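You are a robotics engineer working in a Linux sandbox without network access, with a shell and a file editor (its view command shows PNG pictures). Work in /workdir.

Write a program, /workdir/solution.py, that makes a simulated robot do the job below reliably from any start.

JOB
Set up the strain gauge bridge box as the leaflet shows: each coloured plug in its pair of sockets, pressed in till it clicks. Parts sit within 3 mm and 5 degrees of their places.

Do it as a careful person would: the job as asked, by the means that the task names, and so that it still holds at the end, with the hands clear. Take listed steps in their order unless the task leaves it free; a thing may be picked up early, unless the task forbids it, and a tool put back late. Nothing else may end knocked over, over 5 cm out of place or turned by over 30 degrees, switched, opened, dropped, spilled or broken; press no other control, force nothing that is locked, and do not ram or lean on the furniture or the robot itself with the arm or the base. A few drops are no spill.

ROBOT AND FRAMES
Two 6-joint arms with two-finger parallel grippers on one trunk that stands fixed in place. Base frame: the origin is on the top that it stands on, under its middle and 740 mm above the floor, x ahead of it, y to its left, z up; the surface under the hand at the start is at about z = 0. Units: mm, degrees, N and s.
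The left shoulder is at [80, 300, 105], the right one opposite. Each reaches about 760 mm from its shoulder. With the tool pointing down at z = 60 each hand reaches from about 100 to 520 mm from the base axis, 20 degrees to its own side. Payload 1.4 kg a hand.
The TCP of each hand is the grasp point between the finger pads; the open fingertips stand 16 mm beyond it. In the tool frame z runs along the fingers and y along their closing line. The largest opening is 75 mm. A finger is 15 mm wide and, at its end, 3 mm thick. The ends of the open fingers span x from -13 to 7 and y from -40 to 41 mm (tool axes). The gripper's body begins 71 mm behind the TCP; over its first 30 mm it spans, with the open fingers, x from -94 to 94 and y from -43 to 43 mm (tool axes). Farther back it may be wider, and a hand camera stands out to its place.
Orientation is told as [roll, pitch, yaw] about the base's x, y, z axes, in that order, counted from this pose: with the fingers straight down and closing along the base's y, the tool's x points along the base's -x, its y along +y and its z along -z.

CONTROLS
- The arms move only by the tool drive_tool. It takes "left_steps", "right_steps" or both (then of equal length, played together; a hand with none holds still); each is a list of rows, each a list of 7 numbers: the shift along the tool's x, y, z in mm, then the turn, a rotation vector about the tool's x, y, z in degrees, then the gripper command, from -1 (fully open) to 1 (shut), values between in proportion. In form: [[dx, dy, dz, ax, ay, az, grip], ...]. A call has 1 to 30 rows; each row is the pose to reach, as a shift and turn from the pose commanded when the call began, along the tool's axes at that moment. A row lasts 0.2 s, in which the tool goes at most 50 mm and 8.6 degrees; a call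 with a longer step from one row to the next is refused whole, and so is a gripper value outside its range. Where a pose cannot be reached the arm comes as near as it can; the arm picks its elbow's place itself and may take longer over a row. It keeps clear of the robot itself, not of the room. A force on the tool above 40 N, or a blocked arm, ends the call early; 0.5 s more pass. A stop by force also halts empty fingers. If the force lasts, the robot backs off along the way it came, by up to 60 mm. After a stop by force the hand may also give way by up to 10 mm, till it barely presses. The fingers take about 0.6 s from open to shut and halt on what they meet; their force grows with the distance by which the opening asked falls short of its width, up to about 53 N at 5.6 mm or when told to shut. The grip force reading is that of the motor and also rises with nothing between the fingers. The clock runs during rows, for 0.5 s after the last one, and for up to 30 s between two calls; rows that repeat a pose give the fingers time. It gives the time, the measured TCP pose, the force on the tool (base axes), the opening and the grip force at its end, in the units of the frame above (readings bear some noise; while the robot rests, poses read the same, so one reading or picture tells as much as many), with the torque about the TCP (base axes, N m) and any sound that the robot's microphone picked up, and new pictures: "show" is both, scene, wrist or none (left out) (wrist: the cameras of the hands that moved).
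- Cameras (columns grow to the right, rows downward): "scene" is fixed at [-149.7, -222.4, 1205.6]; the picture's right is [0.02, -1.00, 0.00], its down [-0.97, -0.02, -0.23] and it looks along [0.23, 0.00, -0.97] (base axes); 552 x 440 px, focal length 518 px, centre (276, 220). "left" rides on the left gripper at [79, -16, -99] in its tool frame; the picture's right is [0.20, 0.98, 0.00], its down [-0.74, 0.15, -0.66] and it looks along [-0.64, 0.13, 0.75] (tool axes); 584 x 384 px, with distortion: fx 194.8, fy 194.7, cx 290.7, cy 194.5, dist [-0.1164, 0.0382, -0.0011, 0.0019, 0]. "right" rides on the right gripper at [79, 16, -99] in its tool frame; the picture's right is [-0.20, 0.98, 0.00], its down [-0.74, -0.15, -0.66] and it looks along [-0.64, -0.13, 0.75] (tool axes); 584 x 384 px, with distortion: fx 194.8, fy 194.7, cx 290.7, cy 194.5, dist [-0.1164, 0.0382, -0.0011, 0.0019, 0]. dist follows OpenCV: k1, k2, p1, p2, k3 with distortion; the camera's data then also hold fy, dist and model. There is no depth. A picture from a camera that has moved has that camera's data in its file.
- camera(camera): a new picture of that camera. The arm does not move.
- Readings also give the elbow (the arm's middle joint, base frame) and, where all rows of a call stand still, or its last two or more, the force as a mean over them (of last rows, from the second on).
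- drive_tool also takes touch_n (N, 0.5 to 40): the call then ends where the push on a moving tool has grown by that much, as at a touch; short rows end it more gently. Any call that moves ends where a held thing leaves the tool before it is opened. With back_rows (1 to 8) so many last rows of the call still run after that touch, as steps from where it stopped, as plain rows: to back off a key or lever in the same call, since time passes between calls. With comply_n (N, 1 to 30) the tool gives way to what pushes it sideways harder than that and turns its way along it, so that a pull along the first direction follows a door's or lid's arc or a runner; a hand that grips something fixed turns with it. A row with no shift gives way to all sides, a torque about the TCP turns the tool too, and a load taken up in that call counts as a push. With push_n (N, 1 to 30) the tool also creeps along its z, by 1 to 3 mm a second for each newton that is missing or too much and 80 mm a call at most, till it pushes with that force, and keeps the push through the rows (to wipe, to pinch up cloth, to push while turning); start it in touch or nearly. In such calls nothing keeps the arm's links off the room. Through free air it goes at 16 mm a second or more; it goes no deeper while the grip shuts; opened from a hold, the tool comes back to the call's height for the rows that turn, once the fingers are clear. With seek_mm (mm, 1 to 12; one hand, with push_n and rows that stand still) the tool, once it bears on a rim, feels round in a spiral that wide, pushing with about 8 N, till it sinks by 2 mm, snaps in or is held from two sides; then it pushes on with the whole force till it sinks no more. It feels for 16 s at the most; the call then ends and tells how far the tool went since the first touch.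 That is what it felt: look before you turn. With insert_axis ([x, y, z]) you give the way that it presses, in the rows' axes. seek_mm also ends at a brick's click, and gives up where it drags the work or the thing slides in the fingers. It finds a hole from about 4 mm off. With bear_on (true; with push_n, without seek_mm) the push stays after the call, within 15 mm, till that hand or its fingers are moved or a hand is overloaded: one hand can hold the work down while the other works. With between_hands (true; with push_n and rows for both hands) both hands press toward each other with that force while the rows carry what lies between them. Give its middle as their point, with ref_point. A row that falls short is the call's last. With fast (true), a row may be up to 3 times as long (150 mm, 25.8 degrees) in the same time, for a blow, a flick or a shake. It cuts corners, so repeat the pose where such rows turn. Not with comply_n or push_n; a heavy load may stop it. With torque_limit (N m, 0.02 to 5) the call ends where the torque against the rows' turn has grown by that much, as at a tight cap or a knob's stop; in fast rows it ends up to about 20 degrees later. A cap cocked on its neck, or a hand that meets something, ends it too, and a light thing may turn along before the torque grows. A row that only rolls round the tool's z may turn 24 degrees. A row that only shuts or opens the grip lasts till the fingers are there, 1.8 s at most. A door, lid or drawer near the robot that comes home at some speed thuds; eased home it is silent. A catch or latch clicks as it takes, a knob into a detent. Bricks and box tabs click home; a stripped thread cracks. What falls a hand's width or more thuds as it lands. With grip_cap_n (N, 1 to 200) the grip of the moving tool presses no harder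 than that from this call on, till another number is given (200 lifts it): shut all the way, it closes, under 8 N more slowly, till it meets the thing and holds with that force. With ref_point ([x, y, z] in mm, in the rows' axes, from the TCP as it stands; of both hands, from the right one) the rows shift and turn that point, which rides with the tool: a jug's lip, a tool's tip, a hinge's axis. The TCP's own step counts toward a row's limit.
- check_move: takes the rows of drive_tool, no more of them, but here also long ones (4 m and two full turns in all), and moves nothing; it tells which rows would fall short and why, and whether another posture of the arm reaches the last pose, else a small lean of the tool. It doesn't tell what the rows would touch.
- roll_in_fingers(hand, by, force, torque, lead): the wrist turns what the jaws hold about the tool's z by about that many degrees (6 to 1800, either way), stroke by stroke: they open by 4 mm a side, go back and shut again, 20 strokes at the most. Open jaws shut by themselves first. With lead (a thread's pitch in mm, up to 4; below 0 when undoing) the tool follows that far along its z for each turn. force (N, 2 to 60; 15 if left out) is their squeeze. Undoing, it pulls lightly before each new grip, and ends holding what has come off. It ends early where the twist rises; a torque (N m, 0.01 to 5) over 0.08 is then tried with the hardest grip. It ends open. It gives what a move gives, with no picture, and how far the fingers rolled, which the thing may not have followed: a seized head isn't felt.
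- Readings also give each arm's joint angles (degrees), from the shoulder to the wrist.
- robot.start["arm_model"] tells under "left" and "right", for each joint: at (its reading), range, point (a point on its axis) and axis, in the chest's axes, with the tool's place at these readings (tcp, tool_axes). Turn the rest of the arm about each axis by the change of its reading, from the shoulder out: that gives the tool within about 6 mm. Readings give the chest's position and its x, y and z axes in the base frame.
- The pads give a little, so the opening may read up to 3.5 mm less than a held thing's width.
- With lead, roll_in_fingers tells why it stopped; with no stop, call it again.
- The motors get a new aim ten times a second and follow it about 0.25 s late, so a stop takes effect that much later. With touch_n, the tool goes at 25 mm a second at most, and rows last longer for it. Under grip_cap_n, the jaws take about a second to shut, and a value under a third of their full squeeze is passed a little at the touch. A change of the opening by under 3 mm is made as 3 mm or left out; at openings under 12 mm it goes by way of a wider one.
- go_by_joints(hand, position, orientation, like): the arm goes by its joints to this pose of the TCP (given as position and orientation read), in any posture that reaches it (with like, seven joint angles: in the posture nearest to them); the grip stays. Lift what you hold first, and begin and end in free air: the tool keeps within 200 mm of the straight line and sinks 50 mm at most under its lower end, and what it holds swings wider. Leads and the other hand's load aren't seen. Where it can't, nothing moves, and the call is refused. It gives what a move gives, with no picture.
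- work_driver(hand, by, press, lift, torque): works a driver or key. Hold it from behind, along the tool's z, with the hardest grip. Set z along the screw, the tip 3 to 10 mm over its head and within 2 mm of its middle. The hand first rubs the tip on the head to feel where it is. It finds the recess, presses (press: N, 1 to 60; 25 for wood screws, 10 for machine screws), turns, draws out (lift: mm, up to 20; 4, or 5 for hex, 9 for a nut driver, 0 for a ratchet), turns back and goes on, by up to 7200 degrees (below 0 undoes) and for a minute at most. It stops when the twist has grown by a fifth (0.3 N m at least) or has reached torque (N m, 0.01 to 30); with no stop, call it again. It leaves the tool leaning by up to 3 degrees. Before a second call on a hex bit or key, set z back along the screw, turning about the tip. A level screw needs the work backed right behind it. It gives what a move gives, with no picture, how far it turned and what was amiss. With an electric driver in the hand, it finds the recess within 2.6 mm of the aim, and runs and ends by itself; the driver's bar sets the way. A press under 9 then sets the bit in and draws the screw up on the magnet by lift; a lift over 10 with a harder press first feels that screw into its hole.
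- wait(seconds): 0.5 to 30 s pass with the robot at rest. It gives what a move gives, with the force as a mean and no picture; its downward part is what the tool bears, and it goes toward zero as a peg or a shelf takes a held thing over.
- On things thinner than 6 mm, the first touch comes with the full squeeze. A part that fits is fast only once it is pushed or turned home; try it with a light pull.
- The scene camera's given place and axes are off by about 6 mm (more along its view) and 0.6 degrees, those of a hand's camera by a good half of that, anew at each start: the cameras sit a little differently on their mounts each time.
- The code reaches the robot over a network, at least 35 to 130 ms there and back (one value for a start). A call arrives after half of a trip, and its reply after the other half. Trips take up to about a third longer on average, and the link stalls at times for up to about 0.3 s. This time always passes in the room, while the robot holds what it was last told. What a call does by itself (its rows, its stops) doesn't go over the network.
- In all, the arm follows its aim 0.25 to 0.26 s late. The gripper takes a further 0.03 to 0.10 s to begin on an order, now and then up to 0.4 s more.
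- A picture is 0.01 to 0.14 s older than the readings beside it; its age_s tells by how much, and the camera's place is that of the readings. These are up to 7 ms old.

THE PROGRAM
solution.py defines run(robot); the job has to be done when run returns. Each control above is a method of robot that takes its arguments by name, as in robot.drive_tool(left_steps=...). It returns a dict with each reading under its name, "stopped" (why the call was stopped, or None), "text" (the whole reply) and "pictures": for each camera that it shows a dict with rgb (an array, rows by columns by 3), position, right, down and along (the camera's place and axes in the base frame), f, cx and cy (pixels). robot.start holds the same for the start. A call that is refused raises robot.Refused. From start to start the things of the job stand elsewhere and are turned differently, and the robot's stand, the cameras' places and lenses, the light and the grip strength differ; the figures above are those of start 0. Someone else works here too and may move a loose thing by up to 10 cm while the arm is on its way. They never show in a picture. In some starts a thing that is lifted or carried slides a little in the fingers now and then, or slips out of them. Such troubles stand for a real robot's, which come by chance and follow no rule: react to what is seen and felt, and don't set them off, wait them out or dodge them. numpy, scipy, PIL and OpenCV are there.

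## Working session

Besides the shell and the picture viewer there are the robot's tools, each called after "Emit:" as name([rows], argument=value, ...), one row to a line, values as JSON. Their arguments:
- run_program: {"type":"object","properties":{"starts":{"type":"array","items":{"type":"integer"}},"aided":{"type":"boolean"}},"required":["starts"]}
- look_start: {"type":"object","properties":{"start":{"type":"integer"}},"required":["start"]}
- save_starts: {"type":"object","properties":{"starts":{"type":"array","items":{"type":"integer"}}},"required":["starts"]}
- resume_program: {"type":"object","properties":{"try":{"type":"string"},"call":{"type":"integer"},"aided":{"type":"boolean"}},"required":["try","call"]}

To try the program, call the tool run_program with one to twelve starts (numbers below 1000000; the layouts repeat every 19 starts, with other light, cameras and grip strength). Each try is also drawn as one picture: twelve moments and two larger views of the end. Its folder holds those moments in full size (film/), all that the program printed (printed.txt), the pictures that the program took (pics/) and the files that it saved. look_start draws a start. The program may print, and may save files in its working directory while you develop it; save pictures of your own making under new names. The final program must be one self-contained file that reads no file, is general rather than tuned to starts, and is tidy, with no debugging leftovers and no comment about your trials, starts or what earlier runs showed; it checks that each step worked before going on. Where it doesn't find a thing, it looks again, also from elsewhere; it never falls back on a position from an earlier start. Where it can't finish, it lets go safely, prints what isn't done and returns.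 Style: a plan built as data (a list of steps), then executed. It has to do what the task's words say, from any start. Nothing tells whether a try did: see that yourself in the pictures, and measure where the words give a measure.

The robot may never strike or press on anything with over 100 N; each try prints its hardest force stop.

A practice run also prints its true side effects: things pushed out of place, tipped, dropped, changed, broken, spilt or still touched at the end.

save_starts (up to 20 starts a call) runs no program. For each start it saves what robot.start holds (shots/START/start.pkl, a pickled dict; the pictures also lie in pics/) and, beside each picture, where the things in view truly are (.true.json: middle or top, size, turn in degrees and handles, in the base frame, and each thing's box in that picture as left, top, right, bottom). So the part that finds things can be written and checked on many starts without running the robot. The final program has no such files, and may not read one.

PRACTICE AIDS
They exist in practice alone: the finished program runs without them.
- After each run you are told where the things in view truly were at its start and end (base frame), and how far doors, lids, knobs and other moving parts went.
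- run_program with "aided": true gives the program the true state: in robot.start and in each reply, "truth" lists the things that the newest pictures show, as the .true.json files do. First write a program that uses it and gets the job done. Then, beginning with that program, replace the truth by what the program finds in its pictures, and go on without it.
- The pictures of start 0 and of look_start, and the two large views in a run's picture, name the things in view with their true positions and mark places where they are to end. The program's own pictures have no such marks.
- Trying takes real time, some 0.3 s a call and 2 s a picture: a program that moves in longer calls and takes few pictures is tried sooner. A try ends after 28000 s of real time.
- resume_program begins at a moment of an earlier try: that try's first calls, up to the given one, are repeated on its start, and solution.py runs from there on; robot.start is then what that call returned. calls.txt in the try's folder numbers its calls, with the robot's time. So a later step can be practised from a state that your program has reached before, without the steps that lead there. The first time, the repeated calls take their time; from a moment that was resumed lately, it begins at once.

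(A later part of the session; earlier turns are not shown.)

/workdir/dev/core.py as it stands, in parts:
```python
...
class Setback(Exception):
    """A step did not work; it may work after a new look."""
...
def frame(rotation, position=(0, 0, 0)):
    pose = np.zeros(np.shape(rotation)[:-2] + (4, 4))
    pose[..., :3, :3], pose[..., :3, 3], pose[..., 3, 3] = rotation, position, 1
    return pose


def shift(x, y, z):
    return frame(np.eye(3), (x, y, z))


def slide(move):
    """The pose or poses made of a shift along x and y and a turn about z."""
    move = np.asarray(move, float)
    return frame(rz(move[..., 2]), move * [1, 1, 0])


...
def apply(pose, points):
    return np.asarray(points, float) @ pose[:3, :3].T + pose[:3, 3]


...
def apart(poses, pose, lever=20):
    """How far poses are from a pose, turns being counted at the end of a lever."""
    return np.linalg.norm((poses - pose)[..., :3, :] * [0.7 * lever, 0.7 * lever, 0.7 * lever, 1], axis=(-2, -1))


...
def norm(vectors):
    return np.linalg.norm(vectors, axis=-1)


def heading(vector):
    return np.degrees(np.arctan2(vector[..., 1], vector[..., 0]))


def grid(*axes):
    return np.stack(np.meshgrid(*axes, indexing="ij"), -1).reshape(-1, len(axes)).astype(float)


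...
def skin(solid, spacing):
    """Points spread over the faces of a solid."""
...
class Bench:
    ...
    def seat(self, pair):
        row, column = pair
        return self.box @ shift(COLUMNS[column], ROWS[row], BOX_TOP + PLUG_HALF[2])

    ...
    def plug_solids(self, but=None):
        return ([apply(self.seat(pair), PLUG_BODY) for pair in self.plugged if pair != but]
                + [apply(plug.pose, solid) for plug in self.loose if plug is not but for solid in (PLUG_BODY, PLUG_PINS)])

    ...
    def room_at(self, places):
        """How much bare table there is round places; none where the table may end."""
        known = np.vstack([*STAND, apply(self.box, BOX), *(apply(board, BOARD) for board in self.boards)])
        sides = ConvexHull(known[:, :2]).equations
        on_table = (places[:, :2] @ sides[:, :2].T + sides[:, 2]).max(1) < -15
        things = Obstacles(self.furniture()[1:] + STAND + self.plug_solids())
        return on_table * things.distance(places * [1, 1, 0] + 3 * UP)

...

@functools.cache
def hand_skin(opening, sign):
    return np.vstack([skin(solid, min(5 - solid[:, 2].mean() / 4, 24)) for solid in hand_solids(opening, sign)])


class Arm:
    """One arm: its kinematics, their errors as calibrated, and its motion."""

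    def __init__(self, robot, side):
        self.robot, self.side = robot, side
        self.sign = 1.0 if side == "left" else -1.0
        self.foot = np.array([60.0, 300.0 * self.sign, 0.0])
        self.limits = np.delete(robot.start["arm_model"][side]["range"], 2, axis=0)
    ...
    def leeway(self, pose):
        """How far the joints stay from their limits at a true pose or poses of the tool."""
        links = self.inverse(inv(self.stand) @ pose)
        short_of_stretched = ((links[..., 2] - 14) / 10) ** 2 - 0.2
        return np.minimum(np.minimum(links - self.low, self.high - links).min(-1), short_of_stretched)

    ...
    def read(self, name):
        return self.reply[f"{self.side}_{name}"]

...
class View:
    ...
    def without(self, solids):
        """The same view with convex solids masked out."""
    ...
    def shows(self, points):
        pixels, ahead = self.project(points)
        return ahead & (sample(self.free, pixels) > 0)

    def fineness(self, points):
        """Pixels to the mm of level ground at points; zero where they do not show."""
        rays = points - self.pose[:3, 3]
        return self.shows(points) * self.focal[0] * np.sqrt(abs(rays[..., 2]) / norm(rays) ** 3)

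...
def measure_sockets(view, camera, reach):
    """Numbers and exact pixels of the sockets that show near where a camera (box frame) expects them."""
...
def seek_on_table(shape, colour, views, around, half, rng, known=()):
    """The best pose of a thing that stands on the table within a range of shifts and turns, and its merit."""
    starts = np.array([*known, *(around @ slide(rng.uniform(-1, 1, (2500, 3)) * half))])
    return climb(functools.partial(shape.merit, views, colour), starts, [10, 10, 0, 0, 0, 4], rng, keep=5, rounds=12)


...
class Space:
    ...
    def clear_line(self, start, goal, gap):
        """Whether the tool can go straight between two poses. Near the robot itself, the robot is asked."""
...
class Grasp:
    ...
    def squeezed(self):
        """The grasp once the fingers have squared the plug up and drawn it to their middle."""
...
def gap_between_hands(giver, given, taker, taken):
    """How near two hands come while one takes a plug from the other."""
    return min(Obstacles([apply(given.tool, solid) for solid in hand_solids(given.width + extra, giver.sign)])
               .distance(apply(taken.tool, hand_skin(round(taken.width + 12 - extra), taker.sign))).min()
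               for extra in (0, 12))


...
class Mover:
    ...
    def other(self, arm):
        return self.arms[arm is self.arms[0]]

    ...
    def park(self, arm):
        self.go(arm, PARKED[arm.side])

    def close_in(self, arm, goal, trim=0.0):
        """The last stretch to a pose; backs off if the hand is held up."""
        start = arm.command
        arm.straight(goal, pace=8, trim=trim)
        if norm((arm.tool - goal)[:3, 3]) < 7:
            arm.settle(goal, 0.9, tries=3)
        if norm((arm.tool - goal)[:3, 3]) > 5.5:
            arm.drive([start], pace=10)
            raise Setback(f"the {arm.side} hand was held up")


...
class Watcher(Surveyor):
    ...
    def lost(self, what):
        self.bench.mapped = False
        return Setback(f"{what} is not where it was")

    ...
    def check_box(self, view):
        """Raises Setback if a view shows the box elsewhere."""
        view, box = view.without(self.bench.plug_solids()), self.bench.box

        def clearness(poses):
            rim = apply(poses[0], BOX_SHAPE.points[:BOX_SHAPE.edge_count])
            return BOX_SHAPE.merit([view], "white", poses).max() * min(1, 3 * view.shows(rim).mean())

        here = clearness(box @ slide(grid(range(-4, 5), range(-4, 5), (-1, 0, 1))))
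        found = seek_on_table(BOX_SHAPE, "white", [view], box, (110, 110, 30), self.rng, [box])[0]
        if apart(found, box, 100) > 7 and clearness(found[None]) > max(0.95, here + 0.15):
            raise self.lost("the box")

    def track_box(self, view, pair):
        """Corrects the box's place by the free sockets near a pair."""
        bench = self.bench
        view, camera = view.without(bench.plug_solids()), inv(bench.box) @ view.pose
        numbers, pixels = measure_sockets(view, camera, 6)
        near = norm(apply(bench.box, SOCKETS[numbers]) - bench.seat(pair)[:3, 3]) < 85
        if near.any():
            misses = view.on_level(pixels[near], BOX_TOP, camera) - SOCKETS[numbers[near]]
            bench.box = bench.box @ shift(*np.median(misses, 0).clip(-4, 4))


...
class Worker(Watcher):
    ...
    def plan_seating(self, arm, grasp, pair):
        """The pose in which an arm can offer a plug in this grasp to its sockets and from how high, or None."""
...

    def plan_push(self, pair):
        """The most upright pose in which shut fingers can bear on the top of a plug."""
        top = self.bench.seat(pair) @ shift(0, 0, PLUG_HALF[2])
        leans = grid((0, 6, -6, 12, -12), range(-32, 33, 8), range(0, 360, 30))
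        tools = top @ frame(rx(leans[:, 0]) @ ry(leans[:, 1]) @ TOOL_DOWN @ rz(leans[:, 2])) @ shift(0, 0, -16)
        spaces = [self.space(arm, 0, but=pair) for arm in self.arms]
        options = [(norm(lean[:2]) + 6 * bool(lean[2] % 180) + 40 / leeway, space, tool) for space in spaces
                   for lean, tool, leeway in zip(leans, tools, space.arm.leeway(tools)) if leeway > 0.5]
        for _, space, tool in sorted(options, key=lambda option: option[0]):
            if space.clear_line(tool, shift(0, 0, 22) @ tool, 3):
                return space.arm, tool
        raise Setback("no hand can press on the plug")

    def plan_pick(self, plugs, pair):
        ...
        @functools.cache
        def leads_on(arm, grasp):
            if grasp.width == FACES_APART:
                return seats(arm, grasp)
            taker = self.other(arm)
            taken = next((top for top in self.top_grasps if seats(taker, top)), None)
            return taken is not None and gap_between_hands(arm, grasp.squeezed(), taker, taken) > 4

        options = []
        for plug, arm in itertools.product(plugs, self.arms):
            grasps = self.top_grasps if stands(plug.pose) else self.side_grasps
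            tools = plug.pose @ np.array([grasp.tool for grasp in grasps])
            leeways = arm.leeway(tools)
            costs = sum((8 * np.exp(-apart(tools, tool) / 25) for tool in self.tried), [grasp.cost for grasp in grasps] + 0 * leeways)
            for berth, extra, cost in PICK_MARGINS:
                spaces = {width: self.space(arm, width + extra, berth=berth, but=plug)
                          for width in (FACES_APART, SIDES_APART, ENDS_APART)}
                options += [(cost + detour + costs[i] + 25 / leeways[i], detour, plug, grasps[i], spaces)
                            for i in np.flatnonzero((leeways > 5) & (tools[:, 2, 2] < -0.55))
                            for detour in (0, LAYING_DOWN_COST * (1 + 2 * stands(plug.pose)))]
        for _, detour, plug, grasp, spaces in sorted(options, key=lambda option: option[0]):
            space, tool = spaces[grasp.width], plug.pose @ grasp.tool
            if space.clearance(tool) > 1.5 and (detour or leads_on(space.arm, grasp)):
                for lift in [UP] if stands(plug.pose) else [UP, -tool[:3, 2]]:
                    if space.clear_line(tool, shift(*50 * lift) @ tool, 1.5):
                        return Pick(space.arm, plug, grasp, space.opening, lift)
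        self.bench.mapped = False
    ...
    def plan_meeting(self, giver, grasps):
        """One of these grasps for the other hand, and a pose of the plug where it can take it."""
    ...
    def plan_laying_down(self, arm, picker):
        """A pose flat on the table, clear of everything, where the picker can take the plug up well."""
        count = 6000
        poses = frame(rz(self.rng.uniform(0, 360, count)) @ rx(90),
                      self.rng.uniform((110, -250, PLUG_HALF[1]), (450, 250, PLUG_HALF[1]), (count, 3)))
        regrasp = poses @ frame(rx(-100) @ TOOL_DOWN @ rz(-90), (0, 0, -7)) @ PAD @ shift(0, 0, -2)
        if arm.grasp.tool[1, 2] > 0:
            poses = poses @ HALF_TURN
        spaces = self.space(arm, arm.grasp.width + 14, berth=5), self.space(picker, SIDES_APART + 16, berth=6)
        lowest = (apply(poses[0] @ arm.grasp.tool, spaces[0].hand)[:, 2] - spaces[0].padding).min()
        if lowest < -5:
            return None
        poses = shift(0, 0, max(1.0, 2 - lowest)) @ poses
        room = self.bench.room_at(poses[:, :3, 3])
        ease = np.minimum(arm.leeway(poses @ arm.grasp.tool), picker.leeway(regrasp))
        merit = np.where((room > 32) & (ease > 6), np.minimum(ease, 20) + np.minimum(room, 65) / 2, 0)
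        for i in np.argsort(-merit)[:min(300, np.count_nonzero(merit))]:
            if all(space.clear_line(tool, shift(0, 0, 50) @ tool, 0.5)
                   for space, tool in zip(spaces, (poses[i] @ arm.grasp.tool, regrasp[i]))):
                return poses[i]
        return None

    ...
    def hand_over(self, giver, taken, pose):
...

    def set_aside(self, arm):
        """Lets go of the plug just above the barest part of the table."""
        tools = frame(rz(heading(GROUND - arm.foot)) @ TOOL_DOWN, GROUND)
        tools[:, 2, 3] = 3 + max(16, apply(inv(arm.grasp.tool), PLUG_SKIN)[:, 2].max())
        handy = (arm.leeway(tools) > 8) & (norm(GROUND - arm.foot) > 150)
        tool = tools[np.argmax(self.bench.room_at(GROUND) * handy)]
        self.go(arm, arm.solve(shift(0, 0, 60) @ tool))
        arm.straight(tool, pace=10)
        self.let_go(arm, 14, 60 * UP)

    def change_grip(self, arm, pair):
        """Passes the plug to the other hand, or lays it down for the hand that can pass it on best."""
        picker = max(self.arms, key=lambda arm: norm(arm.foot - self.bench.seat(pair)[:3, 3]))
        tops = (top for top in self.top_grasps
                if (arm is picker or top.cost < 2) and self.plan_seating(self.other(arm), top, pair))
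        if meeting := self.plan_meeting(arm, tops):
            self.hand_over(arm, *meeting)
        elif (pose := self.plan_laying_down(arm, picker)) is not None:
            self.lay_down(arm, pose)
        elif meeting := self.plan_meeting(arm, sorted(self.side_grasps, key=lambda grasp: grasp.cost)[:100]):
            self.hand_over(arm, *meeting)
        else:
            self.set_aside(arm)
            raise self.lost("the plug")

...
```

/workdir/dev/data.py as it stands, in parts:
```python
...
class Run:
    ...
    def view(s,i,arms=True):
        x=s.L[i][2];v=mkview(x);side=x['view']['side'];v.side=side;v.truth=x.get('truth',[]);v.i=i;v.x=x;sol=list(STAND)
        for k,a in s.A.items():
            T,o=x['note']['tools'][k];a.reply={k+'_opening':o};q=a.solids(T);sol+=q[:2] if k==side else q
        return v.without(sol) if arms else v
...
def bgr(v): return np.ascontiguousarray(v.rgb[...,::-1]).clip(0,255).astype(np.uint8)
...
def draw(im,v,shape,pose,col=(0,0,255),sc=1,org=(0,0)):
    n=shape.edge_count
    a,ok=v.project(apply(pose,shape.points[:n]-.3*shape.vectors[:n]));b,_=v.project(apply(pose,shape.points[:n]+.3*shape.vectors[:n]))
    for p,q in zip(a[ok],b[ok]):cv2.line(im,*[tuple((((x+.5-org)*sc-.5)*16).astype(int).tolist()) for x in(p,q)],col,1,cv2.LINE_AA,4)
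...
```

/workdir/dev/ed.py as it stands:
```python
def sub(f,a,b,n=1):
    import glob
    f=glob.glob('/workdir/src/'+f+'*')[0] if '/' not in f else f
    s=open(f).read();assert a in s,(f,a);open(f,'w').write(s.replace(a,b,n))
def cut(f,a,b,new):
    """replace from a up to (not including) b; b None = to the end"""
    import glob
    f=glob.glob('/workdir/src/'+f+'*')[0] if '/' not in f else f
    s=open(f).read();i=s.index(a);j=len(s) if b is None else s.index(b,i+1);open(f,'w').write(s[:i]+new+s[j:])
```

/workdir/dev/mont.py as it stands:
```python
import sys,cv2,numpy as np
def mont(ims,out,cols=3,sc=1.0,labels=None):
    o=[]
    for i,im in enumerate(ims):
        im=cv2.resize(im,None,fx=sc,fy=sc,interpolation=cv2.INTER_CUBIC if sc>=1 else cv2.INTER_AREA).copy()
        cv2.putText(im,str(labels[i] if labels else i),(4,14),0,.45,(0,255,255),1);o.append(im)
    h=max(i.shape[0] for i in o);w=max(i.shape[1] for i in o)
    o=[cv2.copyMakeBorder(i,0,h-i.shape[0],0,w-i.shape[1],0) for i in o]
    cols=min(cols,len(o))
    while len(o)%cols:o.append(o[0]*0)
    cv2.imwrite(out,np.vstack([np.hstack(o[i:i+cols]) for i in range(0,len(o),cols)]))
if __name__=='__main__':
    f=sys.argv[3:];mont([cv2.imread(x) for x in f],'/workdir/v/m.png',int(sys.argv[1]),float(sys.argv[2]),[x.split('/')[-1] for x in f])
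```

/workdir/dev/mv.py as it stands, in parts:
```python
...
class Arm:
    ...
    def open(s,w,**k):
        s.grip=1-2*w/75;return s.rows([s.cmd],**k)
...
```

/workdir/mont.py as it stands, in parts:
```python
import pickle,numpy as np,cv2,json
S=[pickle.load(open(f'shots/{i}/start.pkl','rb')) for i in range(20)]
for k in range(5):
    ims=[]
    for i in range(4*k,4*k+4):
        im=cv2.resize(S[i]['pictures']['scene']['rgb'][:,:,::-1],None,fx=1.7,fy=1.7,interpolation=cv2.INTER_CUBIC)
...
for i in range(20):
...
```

```bash
cd /workdir; cat > /tmp/e2.py <<'E'
from ed import *
sub('k_','''    def plan_push(self, pair):''','''    def picker_for(self, pair):
        """The arm that is farther from a pair of sockets, and so passes plugs to the other."""
        return max(self.arms, key=lambda arm: norm(arm.foot - self.bench.seat(pair)[:3, 3]))

    def seating_grasps(self, taker, pair):
        """The grasps in which it is worth taking a plug over for a pair of sockets."""
        return (top for top in self.top_grasps
                if (top.cost < 2 or taker is not self.picker_for(pair)) and self.plan_seating(taker, top, pair))

    def plan_push(self, pair):''')
cut('k_','''        @functools.cache
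        def seats''','        options = []','''        @functools.cache
        def taking(taker):
            return next(self.seating_grasps(taker, pair), None)

        @functools.cache
        def leads_on(arm, grasp):
            if grasp.width == FACES_APART:
                return self.plan_seating(arm, grasp, pair)
            taker = self.other(arm)
            return taking(taker) and gap_between_hands(arm, grasp.squeezed(), taker, taking(taker)) > 4

''')
cut('k_','            leeways = arm.leeway(tools)','            for berth','''            leeways, steepness = arm.leeway(tools), -tools[:, 2, 2]
            costs = ([grasp.cost for grasp in grasps] + 25 / np.maximum(leeways, 1) + 40 * (0.55 - steepness).clip(0)
                     + sum(4 * np.exp(-apart(tools, tool) / 15) for tool in self.tried))
''')
sub('k_','(cost + detour + costs[i] + 25 / leeways[i], detour','(cost + detour + costs[i], detour')
sub('k_','np.flatnonzero((leeways > 5) & (tools[:, 2, 2] < -0.55))','np.flatnonzero((leeways > 2.5) & (steepness > 0.3))')
cut('k_','        picker = max(self.arms, key=lambda arm: norm(arm.foot - self.bench.seat(pair)[:3, 3]))','            self.hand_over(arm, *meeting)','''        if meeting := self.plan_meeting(arm, self.seating_grasps(self.other(arm), pair)):
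''')
sub('k_','self.plan_laying_down(arm, picker)) is','self.plan_laying_down(arm, self.picker_for(pair))) is')
sub('k_','count = 6000','count = 30000');sub('k_','[:min(300, np.count_nonzero(merit))]','[:min(900, np.count_nonzero(merit))]')
cut('k_','    def set_aside','        self.go(arm','''    def set_aside(self, arm):
        """Lets go of the plug just above the barest part of the table."""
        depth = max(16, apply(inv(arm.grasp.tool), PLUG_SKIN)[:, 2].max())
        tools = frame(rz(heading(GROUND - arm.foot)) @ TOOL_DOWN, GROUND + (depth + 3) * UP)
        space = self.space(arm, arm.grasp.width + 14)
        for tool in tools[np.argsort(-self.bench.room_at(GROUND))]:
            if space.clear_line(tool, shift(0, 0, 60) @ tool, 1):
                break
        else:
            raise Setback("there is no room to put the plug down")
''')
sub('i_','[:3, 3]) < 7:','[:3, 3]) < 10:')
cut('j_','''        view, box = view.without(self.bench.plug_solids()), self.bench.box''','    def track_box','''        view, box = view.without(self.bench.plug_solids()), self.bench.box
        here = BOX_SHAPE.merit([view], "white", box @ slide(grid(range(-4, 5), range(-4, 5), (-1, 0, 1)))).max()
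        found, merit = seek_on_table(BOX_SHAPE, "white", [view], box, (110, 110, 30), self.rng, [box])
        shown = view.shows(apply(found, BOX_SHAPE.points[:BOX_SHAPE.edge_count])).mean()
        if apart(found, box, 100) > 7 and shown > 0.33 and merit > max(0.95, here + 0.2):
            raise self.lost("the box")

''')
E
PYTHONPATH=dev python3 /tmp/e2.py; cat > /tmp/cb2.py <<'E'
from data import *
import re
for name in [['023_start36','023_start6'],['023_start1','023_start19']][int(sys.argv[1])]:
  r=Run(name);rng=np.random.default_rng(0);T=open(f'runs/{name}/trace.txt').read()
  j=Job(r.robot);o=[]
  for i in sorted({int(m) for m in re.findall(r'\[(\d+) \d+s\]   seek white',T)}):
    x=r.L[i][2]
    if x['tag'] in('survey','') or 'note' not in x: continue
    v=r.view(i).without([apply(p,PLUG_BODY) for c,p in x['note']['held'].values()])
    j.bench=copy.deepcopy(x['note']['bench'])
    if v.shows(apply(x['note']['box'],BOX_SHAPE.points)).mean()<.1:continue
    try:j.check_box(v)
    except Setback:print('FP',name,i)
  for i in sorted({int(m) for m in re.findall(r'\[(\d+) \d+s\]   box',T)}):
    x=r.L[i][2];b=x['note']['bench']
    v=r.view(i).without([apply(p,s) for c,p in x['note']['held'].values() for s in(1.05*PLUG_BODY,PLUG_PINS)]+b.plug_solids())
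    n,px=measure_sockets(v,inv(b.box)@v.pose,6)
    S=apply(b.box,SOCKETS);due=(v.fineness(S[:,None]+grid((-7,7),(-7,7),[0])).min(1)>.6)
    o.append(f'{due[n].sum()}/{due.sum()}')
  print(name,*o)
E
./two /tmp/cb2.py 2>&1 | tail
```

```text
023_start1 7/7 6/6 10/10 9/9 14/14 11/11 11/11 9/9 3/3 2/2 5/5 4/4 6/6 4/4 6/6 5/5 1/1 0/0 3/3 2/2 1/1 0/0
023_start19 11/11 10/10 11/11 9/9 13/13 10/11 11/11 9/10 3/3 2/2 5/5 4/4 6/6 5/5 5/5 3/3 3/3 2/2 3/3 2/2 1/1 0/0
FP 023_start36 1061
023_start36 11/11 10/10 11/11 9/9 13/13 10/11 11/11 9/9 8/8 4/4 5/5 4/4 6/6 5/5 5/5 3/3 3/3 2/2 3/3 2/2 0/0 0/0 0/0 0/0 0/0
023_start6 12/12 9/9 15/15 13/13 13/13 11/11 11/11 9/9 6/6 4/4 7/7 7/7 9/9 7/7 6/6 4/4 3/3 2/2 3/3 2/2 1/1 0/0
```

```bash
cd /workdir; cat > /tmp/e3.py <<'E'
from ed import *
sub('j_','''        near = norm(apply(bench.box, SOCKETS[numbers])''','''        due = view.fineness(apply(bench.box, SOCKETS[:, None] + grid((-7, 7), (-7, 7), [0]))).min(1) > 0.6
        if due[numbers].sum() < 0.7 * due.sum() - 1:
            raise self.lost("the box")
        near = norm(apply(bench.box, SOCKETS[numbers])''')
sub('j_','"""Corrects the box\'s place by the free sockets near a pair."""','"""Corrects the box\'s place by the free sockets near a pair; raises Setback if they are not there."""')
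E
PYTHONPATH=dev python3 /tmp/e3.py; cat > /tmp/v1.py <<'E'
from data import *
r=Run('023_start36');v=r.view(1061);b=v.x['note']['bench'];v=v.without(b.plug_solids());im=cv2.resize(bgr(v),None,fx=1.5,fy=1.5)
draw(im,v,BOX_SHAPE,b.box,(0,255,0),1.5);draw(im,v,BOX_SHAPE,b.box@shift(-41,0,0),(0,0,255),1.5)
print(BOX_SHAPE.merit([v],'white',np.array([b.box,b.box@shift(-41,0,0)])))
r=Run('023_start6');v=max((r.view(i) for i in r.cams),key=lambda v:v.fineness(apply(r.L[r.cams[-1]][2]['note']['bench'].leaflet,skin(LEAFLET,60)[:40])).min()+v.shows(apply(r.L[r.cams[-1]][2]['note']['bench'].leaflet,skin(LEAFLET,60))).mean())
cv2.imwrite('v/m.png',np.hstack([im,cv2.resize(bgr(v),None,fx=1.5,fy=1.5)]))
E
./py /tmp/v1.py; ls v | head -50 | xargs
```

```text
[0.81 1.13]
a.txt b.txt m.png m0.png m1.png sc0.png sc1.png sc2.png sc3.png sc4.png
```

View /workdir/v/m.png

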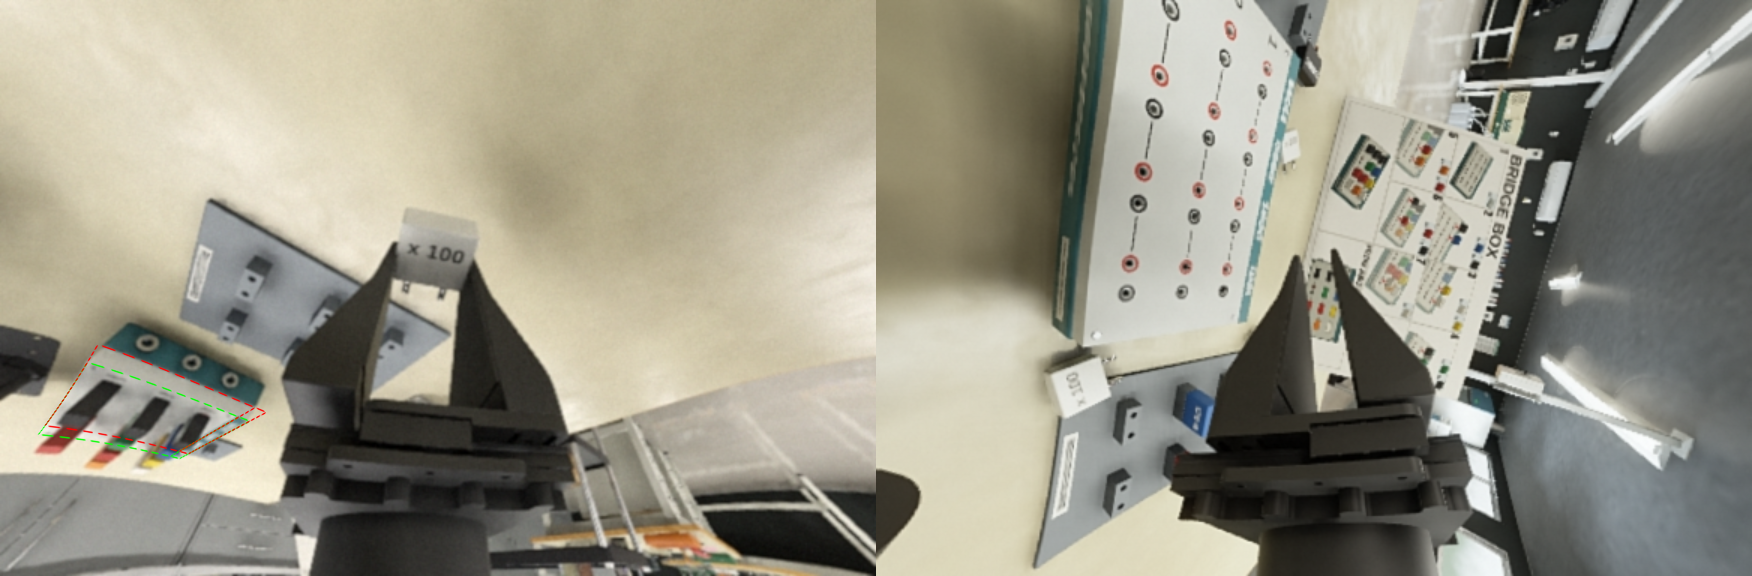

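```bash
cd /workdir; cat > /tmp/e3.py <<'E'
from ed import *
sub('j_','shown = view.shows(apply(found, BOX_SHAPE.points[:BOX_SHAPE.edge_count])).mean()','shown = np.mean(view.fineness(apply(found, BOX_SHAPE.points[:BOX_SHAPE.edge_count])) > 0.4)')
E
PYTHONPATH=dev python3 /tmp/e3.py; (./py dev/dry.py 1 2 3 4 5 | cut -c1-300) & sleep 1; ./py dev/dry.py 8 9 10 17 | cut -c1-300; wait
```

```text
8 456s cpu22  bla:lW0/16pr blu:rW0/16pr yel:lN1/16H131pr whi:rN1/16_lN0/16H154pr bla:rN4/12H162pr gre:rN0/16H162pr red:rW0/16pr ora:rW3/16pr bla:rN6/12H121pr red:rN4/12_lN0/16H131pr whi:rN2/12_lN0/16H124pr
9 453s cpu22  bla:lN0/16H154pr blu:rW0/16pr yel:lN0/16H154pr whi:rN1/16_lN0/16H154pr bla:lW0/16pr gre:rN10/9H120pr red:rW0/16pr ora:rW2/16pr bla:rN6/12H128pr red:rN0/16_lN0/16H131pr whi:rL9/16_lN0/16H124pr
10 445s cpu17  bla:lW0/16pr blu:rW0/16pr yel:lN1/16_lN0/16H154pr whi:lN2/16H131pr bla:rN3/16H159pr gre:rN6/16H128pr red:rW0/16pr ora:rW2/16pr bla:rN1/9_lN0/16H131pr red:rN1/16H123pr whi:rN0/16_lN0/16H131pr
17 449s cpu10  bla:rN0/16H162pr blu:rW0/16pr yel:rN1/16_lN0/16H131pr whi:lN0/16H131pr bla:rW0/16pr gre:lN2/16H160pr red:rW0/16pr ora:rW1/16pr bla:rN1/16H121pr red:rN0/16_lN0/16H124pr whi:rN0/16_lN0/16H124pr
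1 463s cpu20  bla:rW0/16pr blu:rW2/16pr yel:lN0/16H205pr whi:lN1/16H171pr bla:rN4/9H163_lN0/16H126pr gre:lN7/7H171pr red:rW4/16pr ora:rW0/16pr bla:lN2/16H183pr red:rL9/16_lN0/16H205pr whi:rN2/16_lN0/16H205pr
2 424s cpu15  bla:lN0/16H154pr blu:rW0/16pr yel:lN2/16_lN0/16H154pr whi:lN1/16H131pr bla:lW0/16pr gre:lN0/16H154pr red:rW0/16pr ora:rW2/16pr bla:rN3/9H175pr red:rN0/16_lN0/16H131pr whi:rL9/16_lN0/16H124pr
3 461s cpu23  bla:rW0/16pr blu:rW0/16pr yel:lN1/16H128pr whi:lN0/16H131pr bla:rN0/16_lN0/16H131pr gre:lN1/16H124pr red:rW0/16pr ora:rW0/16pr bla:rN2/16_lN0/16H124pr red:rN3/7_lN0/16H124pr whi:rL9/16_lN0/16H124pr
4 433s cpu9  bla:lW0/16pr blu:rW0/16pr yel:lN6/16H154pr whi:lN1/12H131pr bla:lN1/16H131pr gre:lN0/16H154pr red:rW0/16pr ora:rW2/16pr bla:rN2/12H131pr red:rN2/16_lN1/16H154pr whi:rN1/16_lN0/16H124pr
5 464s cpu18  bla:rW0/16pr blu:rW0/16pr yel:lN1/16H148pr whi:lN2/16H148pr bla:lN1/16H154pr gre:lN1/16_lN0/16H131pr red:rW0/16pr ora:rW0/16pr bla:rN0/16_lN0/16H131pr red:lL9/16_lN0/16H124pr whi:rN1/16_lN0/16H124pr
```

Emit:
run_program(starts=[40,41,42,43,46,47,48,55], aided=true)

```text
start 40: the program ran to its end; ended at 1118 s after 950 calls; force stops 0; side effects: none; picture: runs/024_start40/film.png
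truly, at the start (base frame, mm): bridge box middle [313.0, -156.0, 24.0], turned -83.0 degrees; black link plug middle [313.0, 54.0, 31.0], turned -90.0 degrees; blue dummy plug middle [312.0, -364.0, 31.0], turned -90.0 degrees; yellow shunt plug middle [281.0, 57.0, 17.0], turned -90.0 degrees; white gain plug middle [148.0, 11.0, 8.0], turned 129.0 degrees; black link plug middle [348.0, -454.0, 14.0], turned 156.0 degrees; green dummy plug middle [470.0, 92.0, 8.0], turned -34.0 degrees; red shunt plug middle [326.0, -554.0, 8.0], turned 121.0 degrees; orange gain plug middle [312.0, 126.0, 31.0], turned -90.0 degrees; black link plug middle [411.0, 175.0, 12.0], turned -99.0 degrees; red shunt plug middle [312.0, -436.0, 31.0], turned -90.0 degrees; white gain plug middle [179.0, -282.0, 8.0], turned 91.0 degrees; resistor board middle [310.0, -400.0, 11.0], turned -90.0 degrees; leaflet middle [543.0, -182.0, 133.0], turned -89.0 degrees; plug board middle [310.0, 90.0, 11.0], turned -90.0 degrees
truly, at the end (base frame, mm): bridge box middle [313.0, -156.0, 24.0], turned -83.0 degrees; black link plug middle [294.0, -73.0, 57.0], turned -83.0 degrees; blue dummy plug middle [343.0, -124.0, 57.0], turned -83.0 degrees; yellow shunt plug middle [350.0, -180.0, 57.0], turned 97.0 degrees; white gain plug middle [357.0, -235.0, 57.0], turned -83.0 degrees; black link plug middle [252.0, -79.0, 58.0], turned 97.0 degrees; green dummy plug middle [301.0, -129.0, 57.0], turned -83.0 degrees; red shunt plug middle [267.0, -190.0, 57.0], turned -83.0 degrees; orange gain plug middle [316.0, -240.0, 57.0], turned -83.0 degrees; black link plug middle [336.0, -68.0, 57.0], turned 97.0 degrees; red shunt plug middle [308.0, -185.0, 57.0], turned -83.0 degrees; white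 gain plug middle [274.0, -245.0, 57.0], turned -83.0 degrees; resistor board middle [310.0, -400.0, 11.0], turned -90.0 degrees; plug board middle [307.0, 92.0, 11.0], turned -91.0 degrees; leaflet middle [543.0, -182.0, 133.0], turned -89.0 degrees

start 41: the program ran to its end; ended at 985 s after 742 calls; force stops 0; side effects: none; picture: runs/024_start41/film.png
truly, at the start (base frame, mm): bridge box middle [285.0, -255.0, 24.0], turned -90.0 degrees; black link plug middle [317.0, -45.0, 31.0], turned -89.0 degrees; blue dummy plug middle [312.0, -464.0, 31.0], turned -90.0 degrees; yellow shunt plug middle [149.0, -109.0, 8.0], turned -16.0 degrees; white gain plug middle [86.0, -140.0, 8.0], turned -93.0 degrees; black link plug middle [158.0, -486.0, 8.0], turned -165.0 degrees; green dummy plug middle [124.0, -3.0, 8.0], turned 88.0 degrees; red shunt plug middle [172.0, -321.0, 8.0], turned 6.0 degrees; orange gain plug middle [315.0, 27.0, 31.0], turned -89.0 degrees; black link plug middle [409.0, -164.0, 8.0], turned 122.0 degrees; red shunt plug middle [312.0, -536.0, 31.0], turned -90.0 degrees; white gain plug middle [341.0, -455.0, 14.0], turned -4.0 degrees; leaflet middle [570.0, -229.0, 133.0], turned -91.0 degrees; resistor board middle [310.0, -500.0, 11.0], turned -90.0 degrees; plug board middle [314.0, -9.0, 11.0], turned -89.0 degrees
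truly, at the end (base frame, mm): bridge box middle [285.0, -255.0, 24.0], turned -90.0 degrees; black link plug middle [319.0, -171.0, 57.0], turned -90.0 degrees; blue dummy plug middle [319.0, -227.0, 57.0], turned -90.0 degrees; yellow shunt plug middle [319.0, -283.0, 57.0], turned -90.0 degrees; white gain plug middle [319.0, -339.0, 58.0], turned -90.0 degrees; black link plug middle [277.0, -171.0, 57.0], turned -90.0 degrees; green dummy plug middle [277.0, -227.0, 57.0], turned -90.0 degrees; red shunt plug middle [235.0, -283.0, 57.0], turned -90.0 degrees; orange gain plug middle [277.0, -339.0, 57.0], turned -90.0 degrees; black link plug middle [235.0, -171.0, 57.0], turned -90.0 degrees; red shunt plug middle [277.0, -283.0, 57.0], turned -90.0 degrees; white gain plug middle [235.0, -339.0, 57.0], turned -90.0 degrees; resistor board middle [310.0, -500.0, 11.0], turned -90.0 degrees; leaflet middle [570.0, -229.0, 133.0], turned -91.0 degrees; plug board middle [314.0, -9.0, 11.0], turned -89.0 degrees

start 42: the program ran to its end; ended at 924 s after 714 calls; force stops 0; side effects: none; picture: runs/024_start42/film.png
truly, at the start (base frame, mm): bridge box middle [285.0, -155.0, 24.0], turned -90.0 degrees; black link plug middle [310.0, 52.0, 31.0], turned -95.0 degrees; blue dummy plug middle [312.0, -364.0, 31.0], turned -90.0 degrees; yellow shunt plug middle [395.0, -38.0, 8.0], turned 104.0 degrees; white gain plug middle [407.0, -110.0, 8.0], turned 120.0 degrees; black link plug middle [428.0, -410.0, 8.0], turned 97.0 degrees; green dummy plug middle [351.0, 225.0, 8.0], turned -108.0 degrees; red shunt plug middle [184.0, -351.0, 10.0], turned 77.0 degrees; orange gain plug middle [315.0, 124.0, 31.0], turned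 -95.0 degrees; black link plug middle [437.0, 97.0, 11.0], turned -21.0 degrees; red shunt plug middle [312.0, -436.0, 31.0], turned -90.0 degrees; white gain plug middle [157.0, -115.0, 8.0], turned -147.0 degrees; resistor board middle [310.0, -400.0, 11.0], turned -90.0 degrees; leaflet middle [583.0, -194.0, 133.0], turned -85.0 degrees; plug board middle [310.0, 88.0, 11.0], turned -95.0 degrees
truly, at the end (base frame, mm): bridge box middle [285.0, -155.0, 24.0], turned -90.0 degrees; blue dummy plug middle [319.0, -127.0, 57.0], turned 90.0 degrees; yellow shunt plug middle [319.0, -183.0, 57.0], turned -90.0 degrees; white gain plug middle [235.0, -239.0, 57.0], turned -90.0 degrees; black link plug middle [235.0, -71.0, 57.0], turned 90.0 degrees; red shunt plug middle [235.0, -183.0, 57.0], turned -90.0 degrees; orange gain plug middle [277.0, -239.0, 57.0], turned -90.0 degrees; red shunt plug middle [277.0, -183.0, 57.0], turned -90.0 degrees; white gain plug middle [319.0, -239.0, 57.0], turned -90.0 degrees; resistor board middle [309.0, -400.0, 11.0], turned -90.0 degrees; plug board middle [310.0, 88.0, 11.0], turned -95.0 degrees; leaflet middle [583.0, -194.0, 133.0], turned -85.0 degrees

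start 43: the program ran to its end; ended at 996 s after 727 calls; force stops 0; side effects: none; picture: runs/024_start43/film.png
truly, at the start (base frame, mm): bridge box middle [299.0, -240.0, 24.0], turned -86.0 degrees; black link plug middle [312.0, -46.0, 31.0], turned -90.0 degrees; blue dummy plug middle [286.0, -463.0, 31.0], turned -99.0 degrees; yellow shunt plug middle [121.0, -143.0, 8.0], turned 15.0 degrees; white gain plug middle [253.0, 85.0, 11.0], turned 50.0 degrees; black link plug middle [379.0, -456.0, 14.0], turned 130.0 degrees; green dummy plug middle [506.0, 27.0, 8.0], turned -87.0 degrees; red shunt plug middle [185.0, -176.0, 8.0], turned -26.0 degrees; orange gain plug middle [312.0, 26.0, 31.0], turned -90.0 degrees; black link plug middle [427.0, 3.0, 12.0], turned 128.0 degrees; red shunt plug middle [275.0, -534.0, 31.0], turned -99.0 degrees; white gain plug middle [231.0, -584.0, 11.0], turned 124.0 degrees; leaflet middle [558.0, -283.0, 133.0], turned -82.0 degrees; resistor board middle [278.0, -498.0, 11.0], turned -99.0 degrees; plug board middle [310.0, -10.0, 11.0], turned -90.0 degrees
truly, at the end (base frame, mm): bridge box middle [299.0, -240.0, 24.0], turned -86.0 degrees; black link plug middle [327.0, -154.0, 57.0], turned -86.0 degrees; blue dummy plug middle [331.0, -210.0, 57.0], turned -86.0 degrees; yellow shunt plug middle [335.0, -265.0, 57.0], turned -86.0 degrees; white gain plug middle [338.0, -321.0, 57.0], turned -86.0 degrees; black link plug middle [243.0, -159.0, 57.0], turned -86.0 degrees; green dummy plug middle [289.0, -213.0, 57.0], turned -86.0 degrees; red shunt plug middle [251.0, -271.0, 58.0], turned -86.0 degrees; orange gain plug middle [296.0, -324.0, 57.0], turned -86.0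 degrees; black link plug middle [285.0, -156.0, 57.0], turned -86.0 degrees; red shunt plug middle [293.0, -268.0, 57.0], turned -86.0 degrees; white gain plug middle [255.0, -327.0, 57.0], turned -86.0 degrees; resistor board middle [278.0, -498.0, 11.0], turned -99.0 degrees; leaflet middle [558.0, -283.0, 133.0], turned -82.0 degrees; plug board middle [310.0, -10.0, 11.0], turned -90.0 degrees

start 46: the program ran to its end; ended at 1262 s after 846 calls; force stops 0; side effects: none; picture: runs/024_start46/film.png
truly, at the start (base frame, mm): bridge box middle [285.0, -155.0, 24.0], turned -90.0 degrees; black link plug middle [306.0, 57.0, 31.0], turned -94.0 degrees; blue dummy plug middle [312.0, -364.0, 31.0], turned -90.0 degrees; yellow shunt plug middle [147.0, -85.0, 8.0], turned -168.0 degrees; white gain plug middle [380.0, -2.0, 12.0], turned -147.0 degrees; black link plug middle [413.0, -224.0, 8.0], turned -88.0 degrees; green dummy plug middle [186.0, 107.0, 11.0], turned 70.0 degrees; red shunt plug middle [155.0, -290.0, 8.0], turned -130.0 degrees; orange gain plug middle [311.0, 129.0, 31.0], turned -94.0 degrees; black link plug middle [408.0, -100.0, 8.0], turned 102.0 degrees; red shunt plug middle [312.0, -436.0, 31.0], turned -90.0 degrees; white gain plug middle [217.0, -307.0, 10.0], turned 10.0 degrees; resistor board middle [310.0, -400.0, 11.0], turned -90.0 degrees; leaflet middle [556.0, -158.0, 133.0], turned -89.0 degrees; plug board middle [307.0, 93.0, 11.0], turned -94.0 degrees
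truly, at the end (base frame, mm): bridge box middle [285.0, -155.0, 24.0], turned -90.0 degrees; black link plug middle [319.0, -71.0, 57.0], turned -90.0 degrees; blue dummy plug middle [319.0, -127.0, 57.0], turned 90.0 degrees; yellow shunt plug middle [319.0, -183.0, 57.0], turned -90.0 degrees; white gain plug middle [235.0, -239.0, 57.0], turned 90.0 degrees; black link plug middle [277.0, -71.0, 57.0], turned 90.0 degrees; green dummy plug middle [277.0, -127.0, 57.0], turned 90.0 degrees; red shunt plug middle [235.0, -183.0, 57.0], turned -90.0 degrees; orange gain plug middle [277.0, -239.0, 57.0], turned -90.0 degrees; black link plug middle [235.0, -71.0, 57.0], turned 90.0 degrees; red shunt plug middle [277.0, -182.0, 58.0], turned -90.0 degrees; white gain plug middle [319.0, -239.0, 57.0], turned -90.0 degrees; resistor board middle [310.0, -400.0, 11.0], turned -90.0 degrees; plug board middle [304.0, 93.0, 11.0], turned -94.0 degrees; leaflet middle [556.0, -158.0, 133.0], turned -89.0 degrees

start 47: the program ran to its end; ended at 1074 s after 804 calls; force stops 0; side effects: none; picture: runs/024_start47/film.png
truly, at the start (base frame, mm): bridge box middle [285.0, -155.0, 24.0], turned -90.0 degrees; black link plug middle [312.0, 54.0, 31.0], turned -90.0 degrees; blue dummy plug middle [312.0, -364.0, 31.0], turned -90.0 degrees; yellow shunt plug middle [203.0, 90.0, 14.0], turned 126.0 degrees; white gain plug middle [417.0, -99.0, 8.0], turned 115.0 degrees; black link plug middle [409.0, -260.0, 8.0], turned 127.0 degrees; green dummy plug middle [180.0, -210.0, 8.0], turned 176.0 degrees; red shunt plug middle [301.0, -495.0, 11.0], turned 158.0 degrees; orange gain plug middle [312.0, 126.0, 31.0], turned -90.0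 degrees; black link plug middle [152.0, -12.0, 8.0], turned -141.0 degrees; red shunt plug middle [312.0, -436.0, 31.0], turned -90.0 degrees; white gain plug middle [165.0, -303.0, 8.0], turned 4.0 degrees; resistor board middle [310.0, -400.0, 11.0], turned -90.0 degrees; leaflet middle [563.0, -146.0, 133.0], turned -92.0 degrees; plug board middle [310.0, 90.0, 11.0], turned -90.0 degrees
truly, at the end (base frame, mm): bridge box middle [285.0, -155.0, 24.0], turned -90.0 degrees; black link plug middle [277.0, -71.0, 57.0], turned -90.0 degrees; blue dummy plug middle [319.0, -127.0, 57.0], turned 90.0 degrees; yellow shunt plug middle [319.0, -183.0, 57.0], turned -90.0 degrees; white gain plug middle [319.0, -239.0, 57.0], turned -90.0 degrees; black link plug middle [235.0, -71.0, 57.0], turned 90.0 degrees; green dummy plug middle [277.0, -127.0, 57.0], turned 90.0 degrees; red shunt plug middle [235.0, -183.0, 57.0], turned -90.0 degrees; orange gain plug middle [277.0, -239.0, 57.0], turned -90.0 degrees; black link plug middle [319.0, -71.0, 57.0], turned 90.0 degrees; red shunt plug middle [277.0, -183.0, 57.0], turned -90.0 degrees; white gain plug middle [235.0, -239.0, 57.0], turned -90.0 degrees; resistor board middle [310.0, -400.0, 11.0], turned -90.0 degrees; plug board middle [310.0, 90.0, 11.0], turned -90.0 degrees; leaflet middle [563.0, -146.0, 133.0], turned -92.0 degrees

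start 48: the program ran to its end; ended at 1057 s after 695 calls; force stops 0; side effects: none; picture: runs/024_start48/film.png
truly, at the start (base frame, mm): bridge box middle [246.0, -136.0, 24.0], turned -90.0 degrees; black link plug middle [313.0, 54.0, 31.0], turned -91.0 degrees; blue dummy plug middle [294.0, -361.0, 31.0], turned -71.0 degrees; yellow shunt plug middle [277.0, 73.0, 17.0], turned -75.0 degrees; white gain plug middle [311.0, 175.0, 12.0], turned 161.0 degrees; black link plug middle [265.0, -406.0, 14.0], turned -25.0 degrees; green dummy plug middle [456.0, -197.0, 8.0], turned 116.0 degrees; red shunt plug middle [391.0, -93.0, 8.0], turned 82.0 degrees; orange gain plug middle [312.0, 126.0, 31.0], turned -90.0 degrees; black link plug middle [47.0, 87.0, 8.0], turned -88.0 degrees; red shunt plug middle [317.0, -429.0, 31.0], turned -71.0 degrees; white gain plug middle [213.0, -330.0, 10.0], turned 26.0 degrees; resistor board middle [303.0, -396.0, 11.0], turned -71.0 degrees; leaflet middle [578.0, -125.0, 133.0], turned -84.0 degrees; plug board middle [310.0, 90.0, 11.0], turned -90.0 degrees
truly, at the end (base frame, mm): bridge box middle [246.0, -136.0, 24.0], turned -90.0 degrees; black link plug middle [280.0, -52.0, 57.0], turned -90.0 degrees; blue dummy plug middle [280.0, -108.0, 57.0], turned 90.0 degrees; yellow shunt plug middle [280.0, -164.0, 57.0], turned 90.0 degrees; white gain plug middle [280.0, -220.0, 57.0], turned -90.0 degrees; black link plug middle [196.0, -52.0, 57.0], turned 90.0 degrees; green dummy plug middle [238.0, -108.0, 57.0], turned 90.0 degrees; red shunt plug middle [196.0, -164.0, 57.0], turned 90.0 degrees; orange gain plug middle [238.0, -220.0, 57.0], turned -90.0 degrees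; black link plug middle [238.0, -52.0, 57.0], turned 90.0 degrees; red shunt plug middle [238.0, -164.0, 58.0], turned 90.0 degrees; white gain plug middle [196.0, -220.0, 57.0], turned -90.0 degrees; resistor board middle [303.0, -396.0, 11.0], turned -71.0 degrees; plug board middle [307.0, 95.0, 11.0], turned -92.0 degrees

start 55: the program ran to its end; ended at 2694 s after 4643 calls; force stops 0; side effects: none; picture: runs/024_start55/film.png
truly, at the start (base frame, mm): bridge box middle [206.0, -228.0, 24.0], turned -92.0 degrees; black link plug middle [268.0, 7.0, 31.0], turned -81.0 degrees; blue dummy plug middle [262.0, -414.0, 31.0], turned -90.0 degrees; yellow shunt plug middle [187.0, 33.0, 14.0], turned -97.0 degrees; white gain plug middle [179.0, 117.0, 12.0], turned -130.0 degrees; black link plug middle [352.0, -318.0, 8.0], turned 163.0 degrees; green dummy plug middle [374.0, 63.0, 12.0], turned 72.0 degrees; red shunt plug middle [333.0, -484.0, 14.0], turned 73.0 degrees; orange gain plug middle [256.0, 78.0, 31.0], turned -81.0 degrees; black link plug middle [345.0, -93.0, 8.0], turned 87.0 degrees; red shunt plug middle [262.0, -486.0, 31.0], turned -90.0 degrees; white gain plug middle [90.0, -448.0, 8.0], turned -5.0 degrees; leaflet middle [531.0, -174.0, 133.0], turned -84.0 degrees; resistor board middle [260.0, -450.0, 11.0], turned -90.0 degrees; plug board middle [260.0, 42.0, 11.0], turned -81.0 degrees
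truly, at the end (base frame, mm): bridge box middle [206.0, -228.0, 24.0], turned -92.0 degrees; black link plug middle [242.0, -145.0, 57.0], turned -92.0 degrees; blue dummy plug middle [241.0, -201.0, 57.0], turned -92.0 degrees; yellow shunt plug middle [239.0, -257.0, 57.0], turned -92.0 degrees; white gain plug middle [238.0, -313.0, 57.0], turned -92.0 degrees; black link plug middle [159.0, -143.0, 57.0], turned 88.0 degrees; green dummy plug middle [199.0, -201.0, 58.0], turned -92.0 degrees; red shunt plug middle [156.0, -255.0, 57.0], turned 89.0 degrees; orange gain plug middle [196.0, -312.0, 57.0], turned -92.0 degrees; black link plug middle [200.0, -144.0, 57.0], turned 88.0 degrees; red shunt plug middle [197.0, -256.0, 57.0], turned -92.0 degrees; white gain plug middle [175.0, 170.0, 8.0], turned -162.0 degrees; resistor board middle [259.0, -450.0, 11.0], turned -90.0 degrees; plug board middle [260.0, 42.0, 11.0], turned -81.0 degrees; leaflet middle [531.0, -174.0, 133.0], turned -84.0 degrees
```

```bash
cd /workdir; python3 dev/sum.py 024
```

```text
024_start40 cal3.8/3.3 S11@102 bla:lN <<105 the black plug is not where it was>> S11@160 bla:lNH>! blu:rW>! yel:lNH>! whi:lNH>! bla:lW>! gre:lNH>! red:rW>! ora:rW>! bla:rN_ bla:lNH>! red:rN_ red:lNH>! whi:rL <<630 the arm would meet the robot's body; short by 10.0 mm and 0.0 degrees)>> whi:rL_ whi:lNH>! <<950 The bridge box is set up.>> sim 1118 real 1743 cpu 140 bla0.63 

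024_start41 cal3.4/2.8 S11@94 bla:rW>! blu:rW>! yel:lNH>! whi:lN <<211 the arm would meet the robot's body; short by 10.0 mm and 0.0 degrees)>> whi:lNH>! bla:rN_ bla:lNH>! gre:rN_ gre:lNH>! red:rW>! ora:rW>! bla:rN_ bla:lNH>! red:rN <<556 the arm would meet the robot's body; short by 6.0 mm and 0.0 degrees)>> red:rN_ red:lNH>! whi:rL_ whi:lNH>! <<742 The bridge box is set up.>> sim 985 real 1599 cpu 127 

024_start42 cal5.2/3.8 S11@97 bla:lW>-(push@134)! blu:rW>! yel:lNH>! whi:lNH>! bla:lNH>! gre:lNH>! red:rW>! ora:rW>! bla:rNH>! red:rN_ red:lN_ red:lNH>! whi:rN_ whi:lNH>! <<714 The bridge box is set up.>> sim 924 real 1514 cpu 96 

024_start43 cal2.5/2.7 S11@96 bla:rW>x@120! blu:rW>x@157! yel:lNH>! whi:lNH>! bla:lNH>! gre:lN <<317 the box is not where it was>> S6@356 gre:lN_ gre:lNH>! red:rW>! ora:rW>! bla:rN_ bla:lNH>! red:lLH>! whi:rN_ whi:lNH>! <<727 The bridge box is set up.>> sim 996 real 1630 cpu 131 whi0.47 

024_start46 cal3.9/3.1 S11@105 bla:lW>-(push@136)! blu:rW>! yel:lNH>x@224! whi:rN <<249 the held thing left the tool; the commanded pose is now the measured one>> S8@297 whi:rN_ whi:lNH>! bla:rN <<426 the box is not where it was>> S7@468 bla:rNH>! gre:rNH>-(push@571)! red:rW>x@606x@614! ora:rW>! bla:rNH>! red:rN_ red:lNH>! whi:lNH>! <<846 The bridge box is set up.>> sim 1262 real 1991 cpu 186 bla0.65 

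024_start47 cal2.6/2.3 S11@106 bla:lNH>! blu:rW>! yel:lNH>! whi:rN <<235 the arm would meet the robot's body; short by 7.0 mm and 0.0 degrees)>> whi:rN_ whi:lNH>! bla:lW>x@343x@354x@364x@372x@380 <<381 the plug may have slid in the fingers>>(INSPECT@383)>-(push@415)! gre:rNH>-(push@481)! red:rW>! ora:rW>! bla:rNH>! red:rN_ red:lNH>! whi:rN <<678 the arm would meet the robot's body; short by 10.0 mm and 0.0 degrees)>> whi:rN_ whi:lNH>! <<804 The bridge box is set up.>> sim 1074 real 1809 cpu 122 

024_start48 cal4.8/3.6 S11@98 bla:lW>! blu:rW>! yel:lN <<159 the yellow plug has moved>> yel:lN <<164 the yellow plug has moved>> yel:lNH>! whi:lNH>! bla:rNH>! gre:rNH>x@349x@358-(push@378)! red:rW>! ora:rW>x@435! bla:rN_ bla:lNH>! red:rNH>x@567x@578-(push@600)! whi:rN_ whi:lNH>! <<695 The bridge box is set up.>> sim 1057 real 1740 cpu 116 

024_start55 cal2.2/2.9 S11@95 bla:rW>! blu:rW>! yel:rN_ yel:lNH>! whi:lNH>! bla:rNH>x@360x@371x@382x@389x@397 <<398 the plug may have slid in the fingers>>(INSPECT@400)>-(push@429)! gre:lNH>! red:rW>! ora:rW>! bla:rNH>! red:rN_ red:lNH>! whi:rN_ whi:rN_ whi:lN_ whi:lN_ whi:lN_ whi:lN_ <<1022 no grip leads to the sockets>> whi:lN_ whi:lN_ whi:lN_ whi:lN_ whi:lN_ whi:lN_ <<1372 no grip leads to the sockets>> whi:lN_ whi:lN_ whi:lN_ whi:lN_ whi:lN_ whi:lN_ <<1730 no grip leads to the sockets>> whi:lN_ whi:lN_ whi:lN_ whi:lN_ whi:lN_ whi:lN_ <<2094 no grip leads to the sockets>> whi:rN_ whi:lN_ whi:lN_ whi:rN_ whi:lN_ whi:lN_ <<2434 no grip leads to the sockets>> whi:lN_ whi:lN_ whi:lN_ whi:lN_ whi:lN_ whi:lN_ <<2809 no grip leads to the sockets>> whi:rN <<2844 the arm would meet the robot's body; short by 7.0 mm and 0.0 degrees)>> whi:lN_ whi:lN_ whi:lN_ whi:lN_ whi:lN_ whi:lN_ <<3225 no grip leads to the sockets>> whi:lN_ whi:lN_ whi:lN_ whi:lN_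 whi:lN_ whi:lN_ <<3582 no grip leads to the sockets>> whi:lN_ whi:lN_ whi:rN_ whi:lN_ whi:lN_ whi:lN_ <<3936 no grip leads to the sockets>> whi:lN_ whi:lN_ whi:lN_ whi:lN_ whi:lN_ whi:lN_ <<4344 no grip leads to the sockets>> whi:lN_ whi:lN_ whi:lN_ whi:rN_ whi:rN_ whi:rN_ <<4641 no grip leads to the sockets>> <<4643 plug white into gain 3; check the plugs>> sim 2694 real 4206 cpu 441 
```

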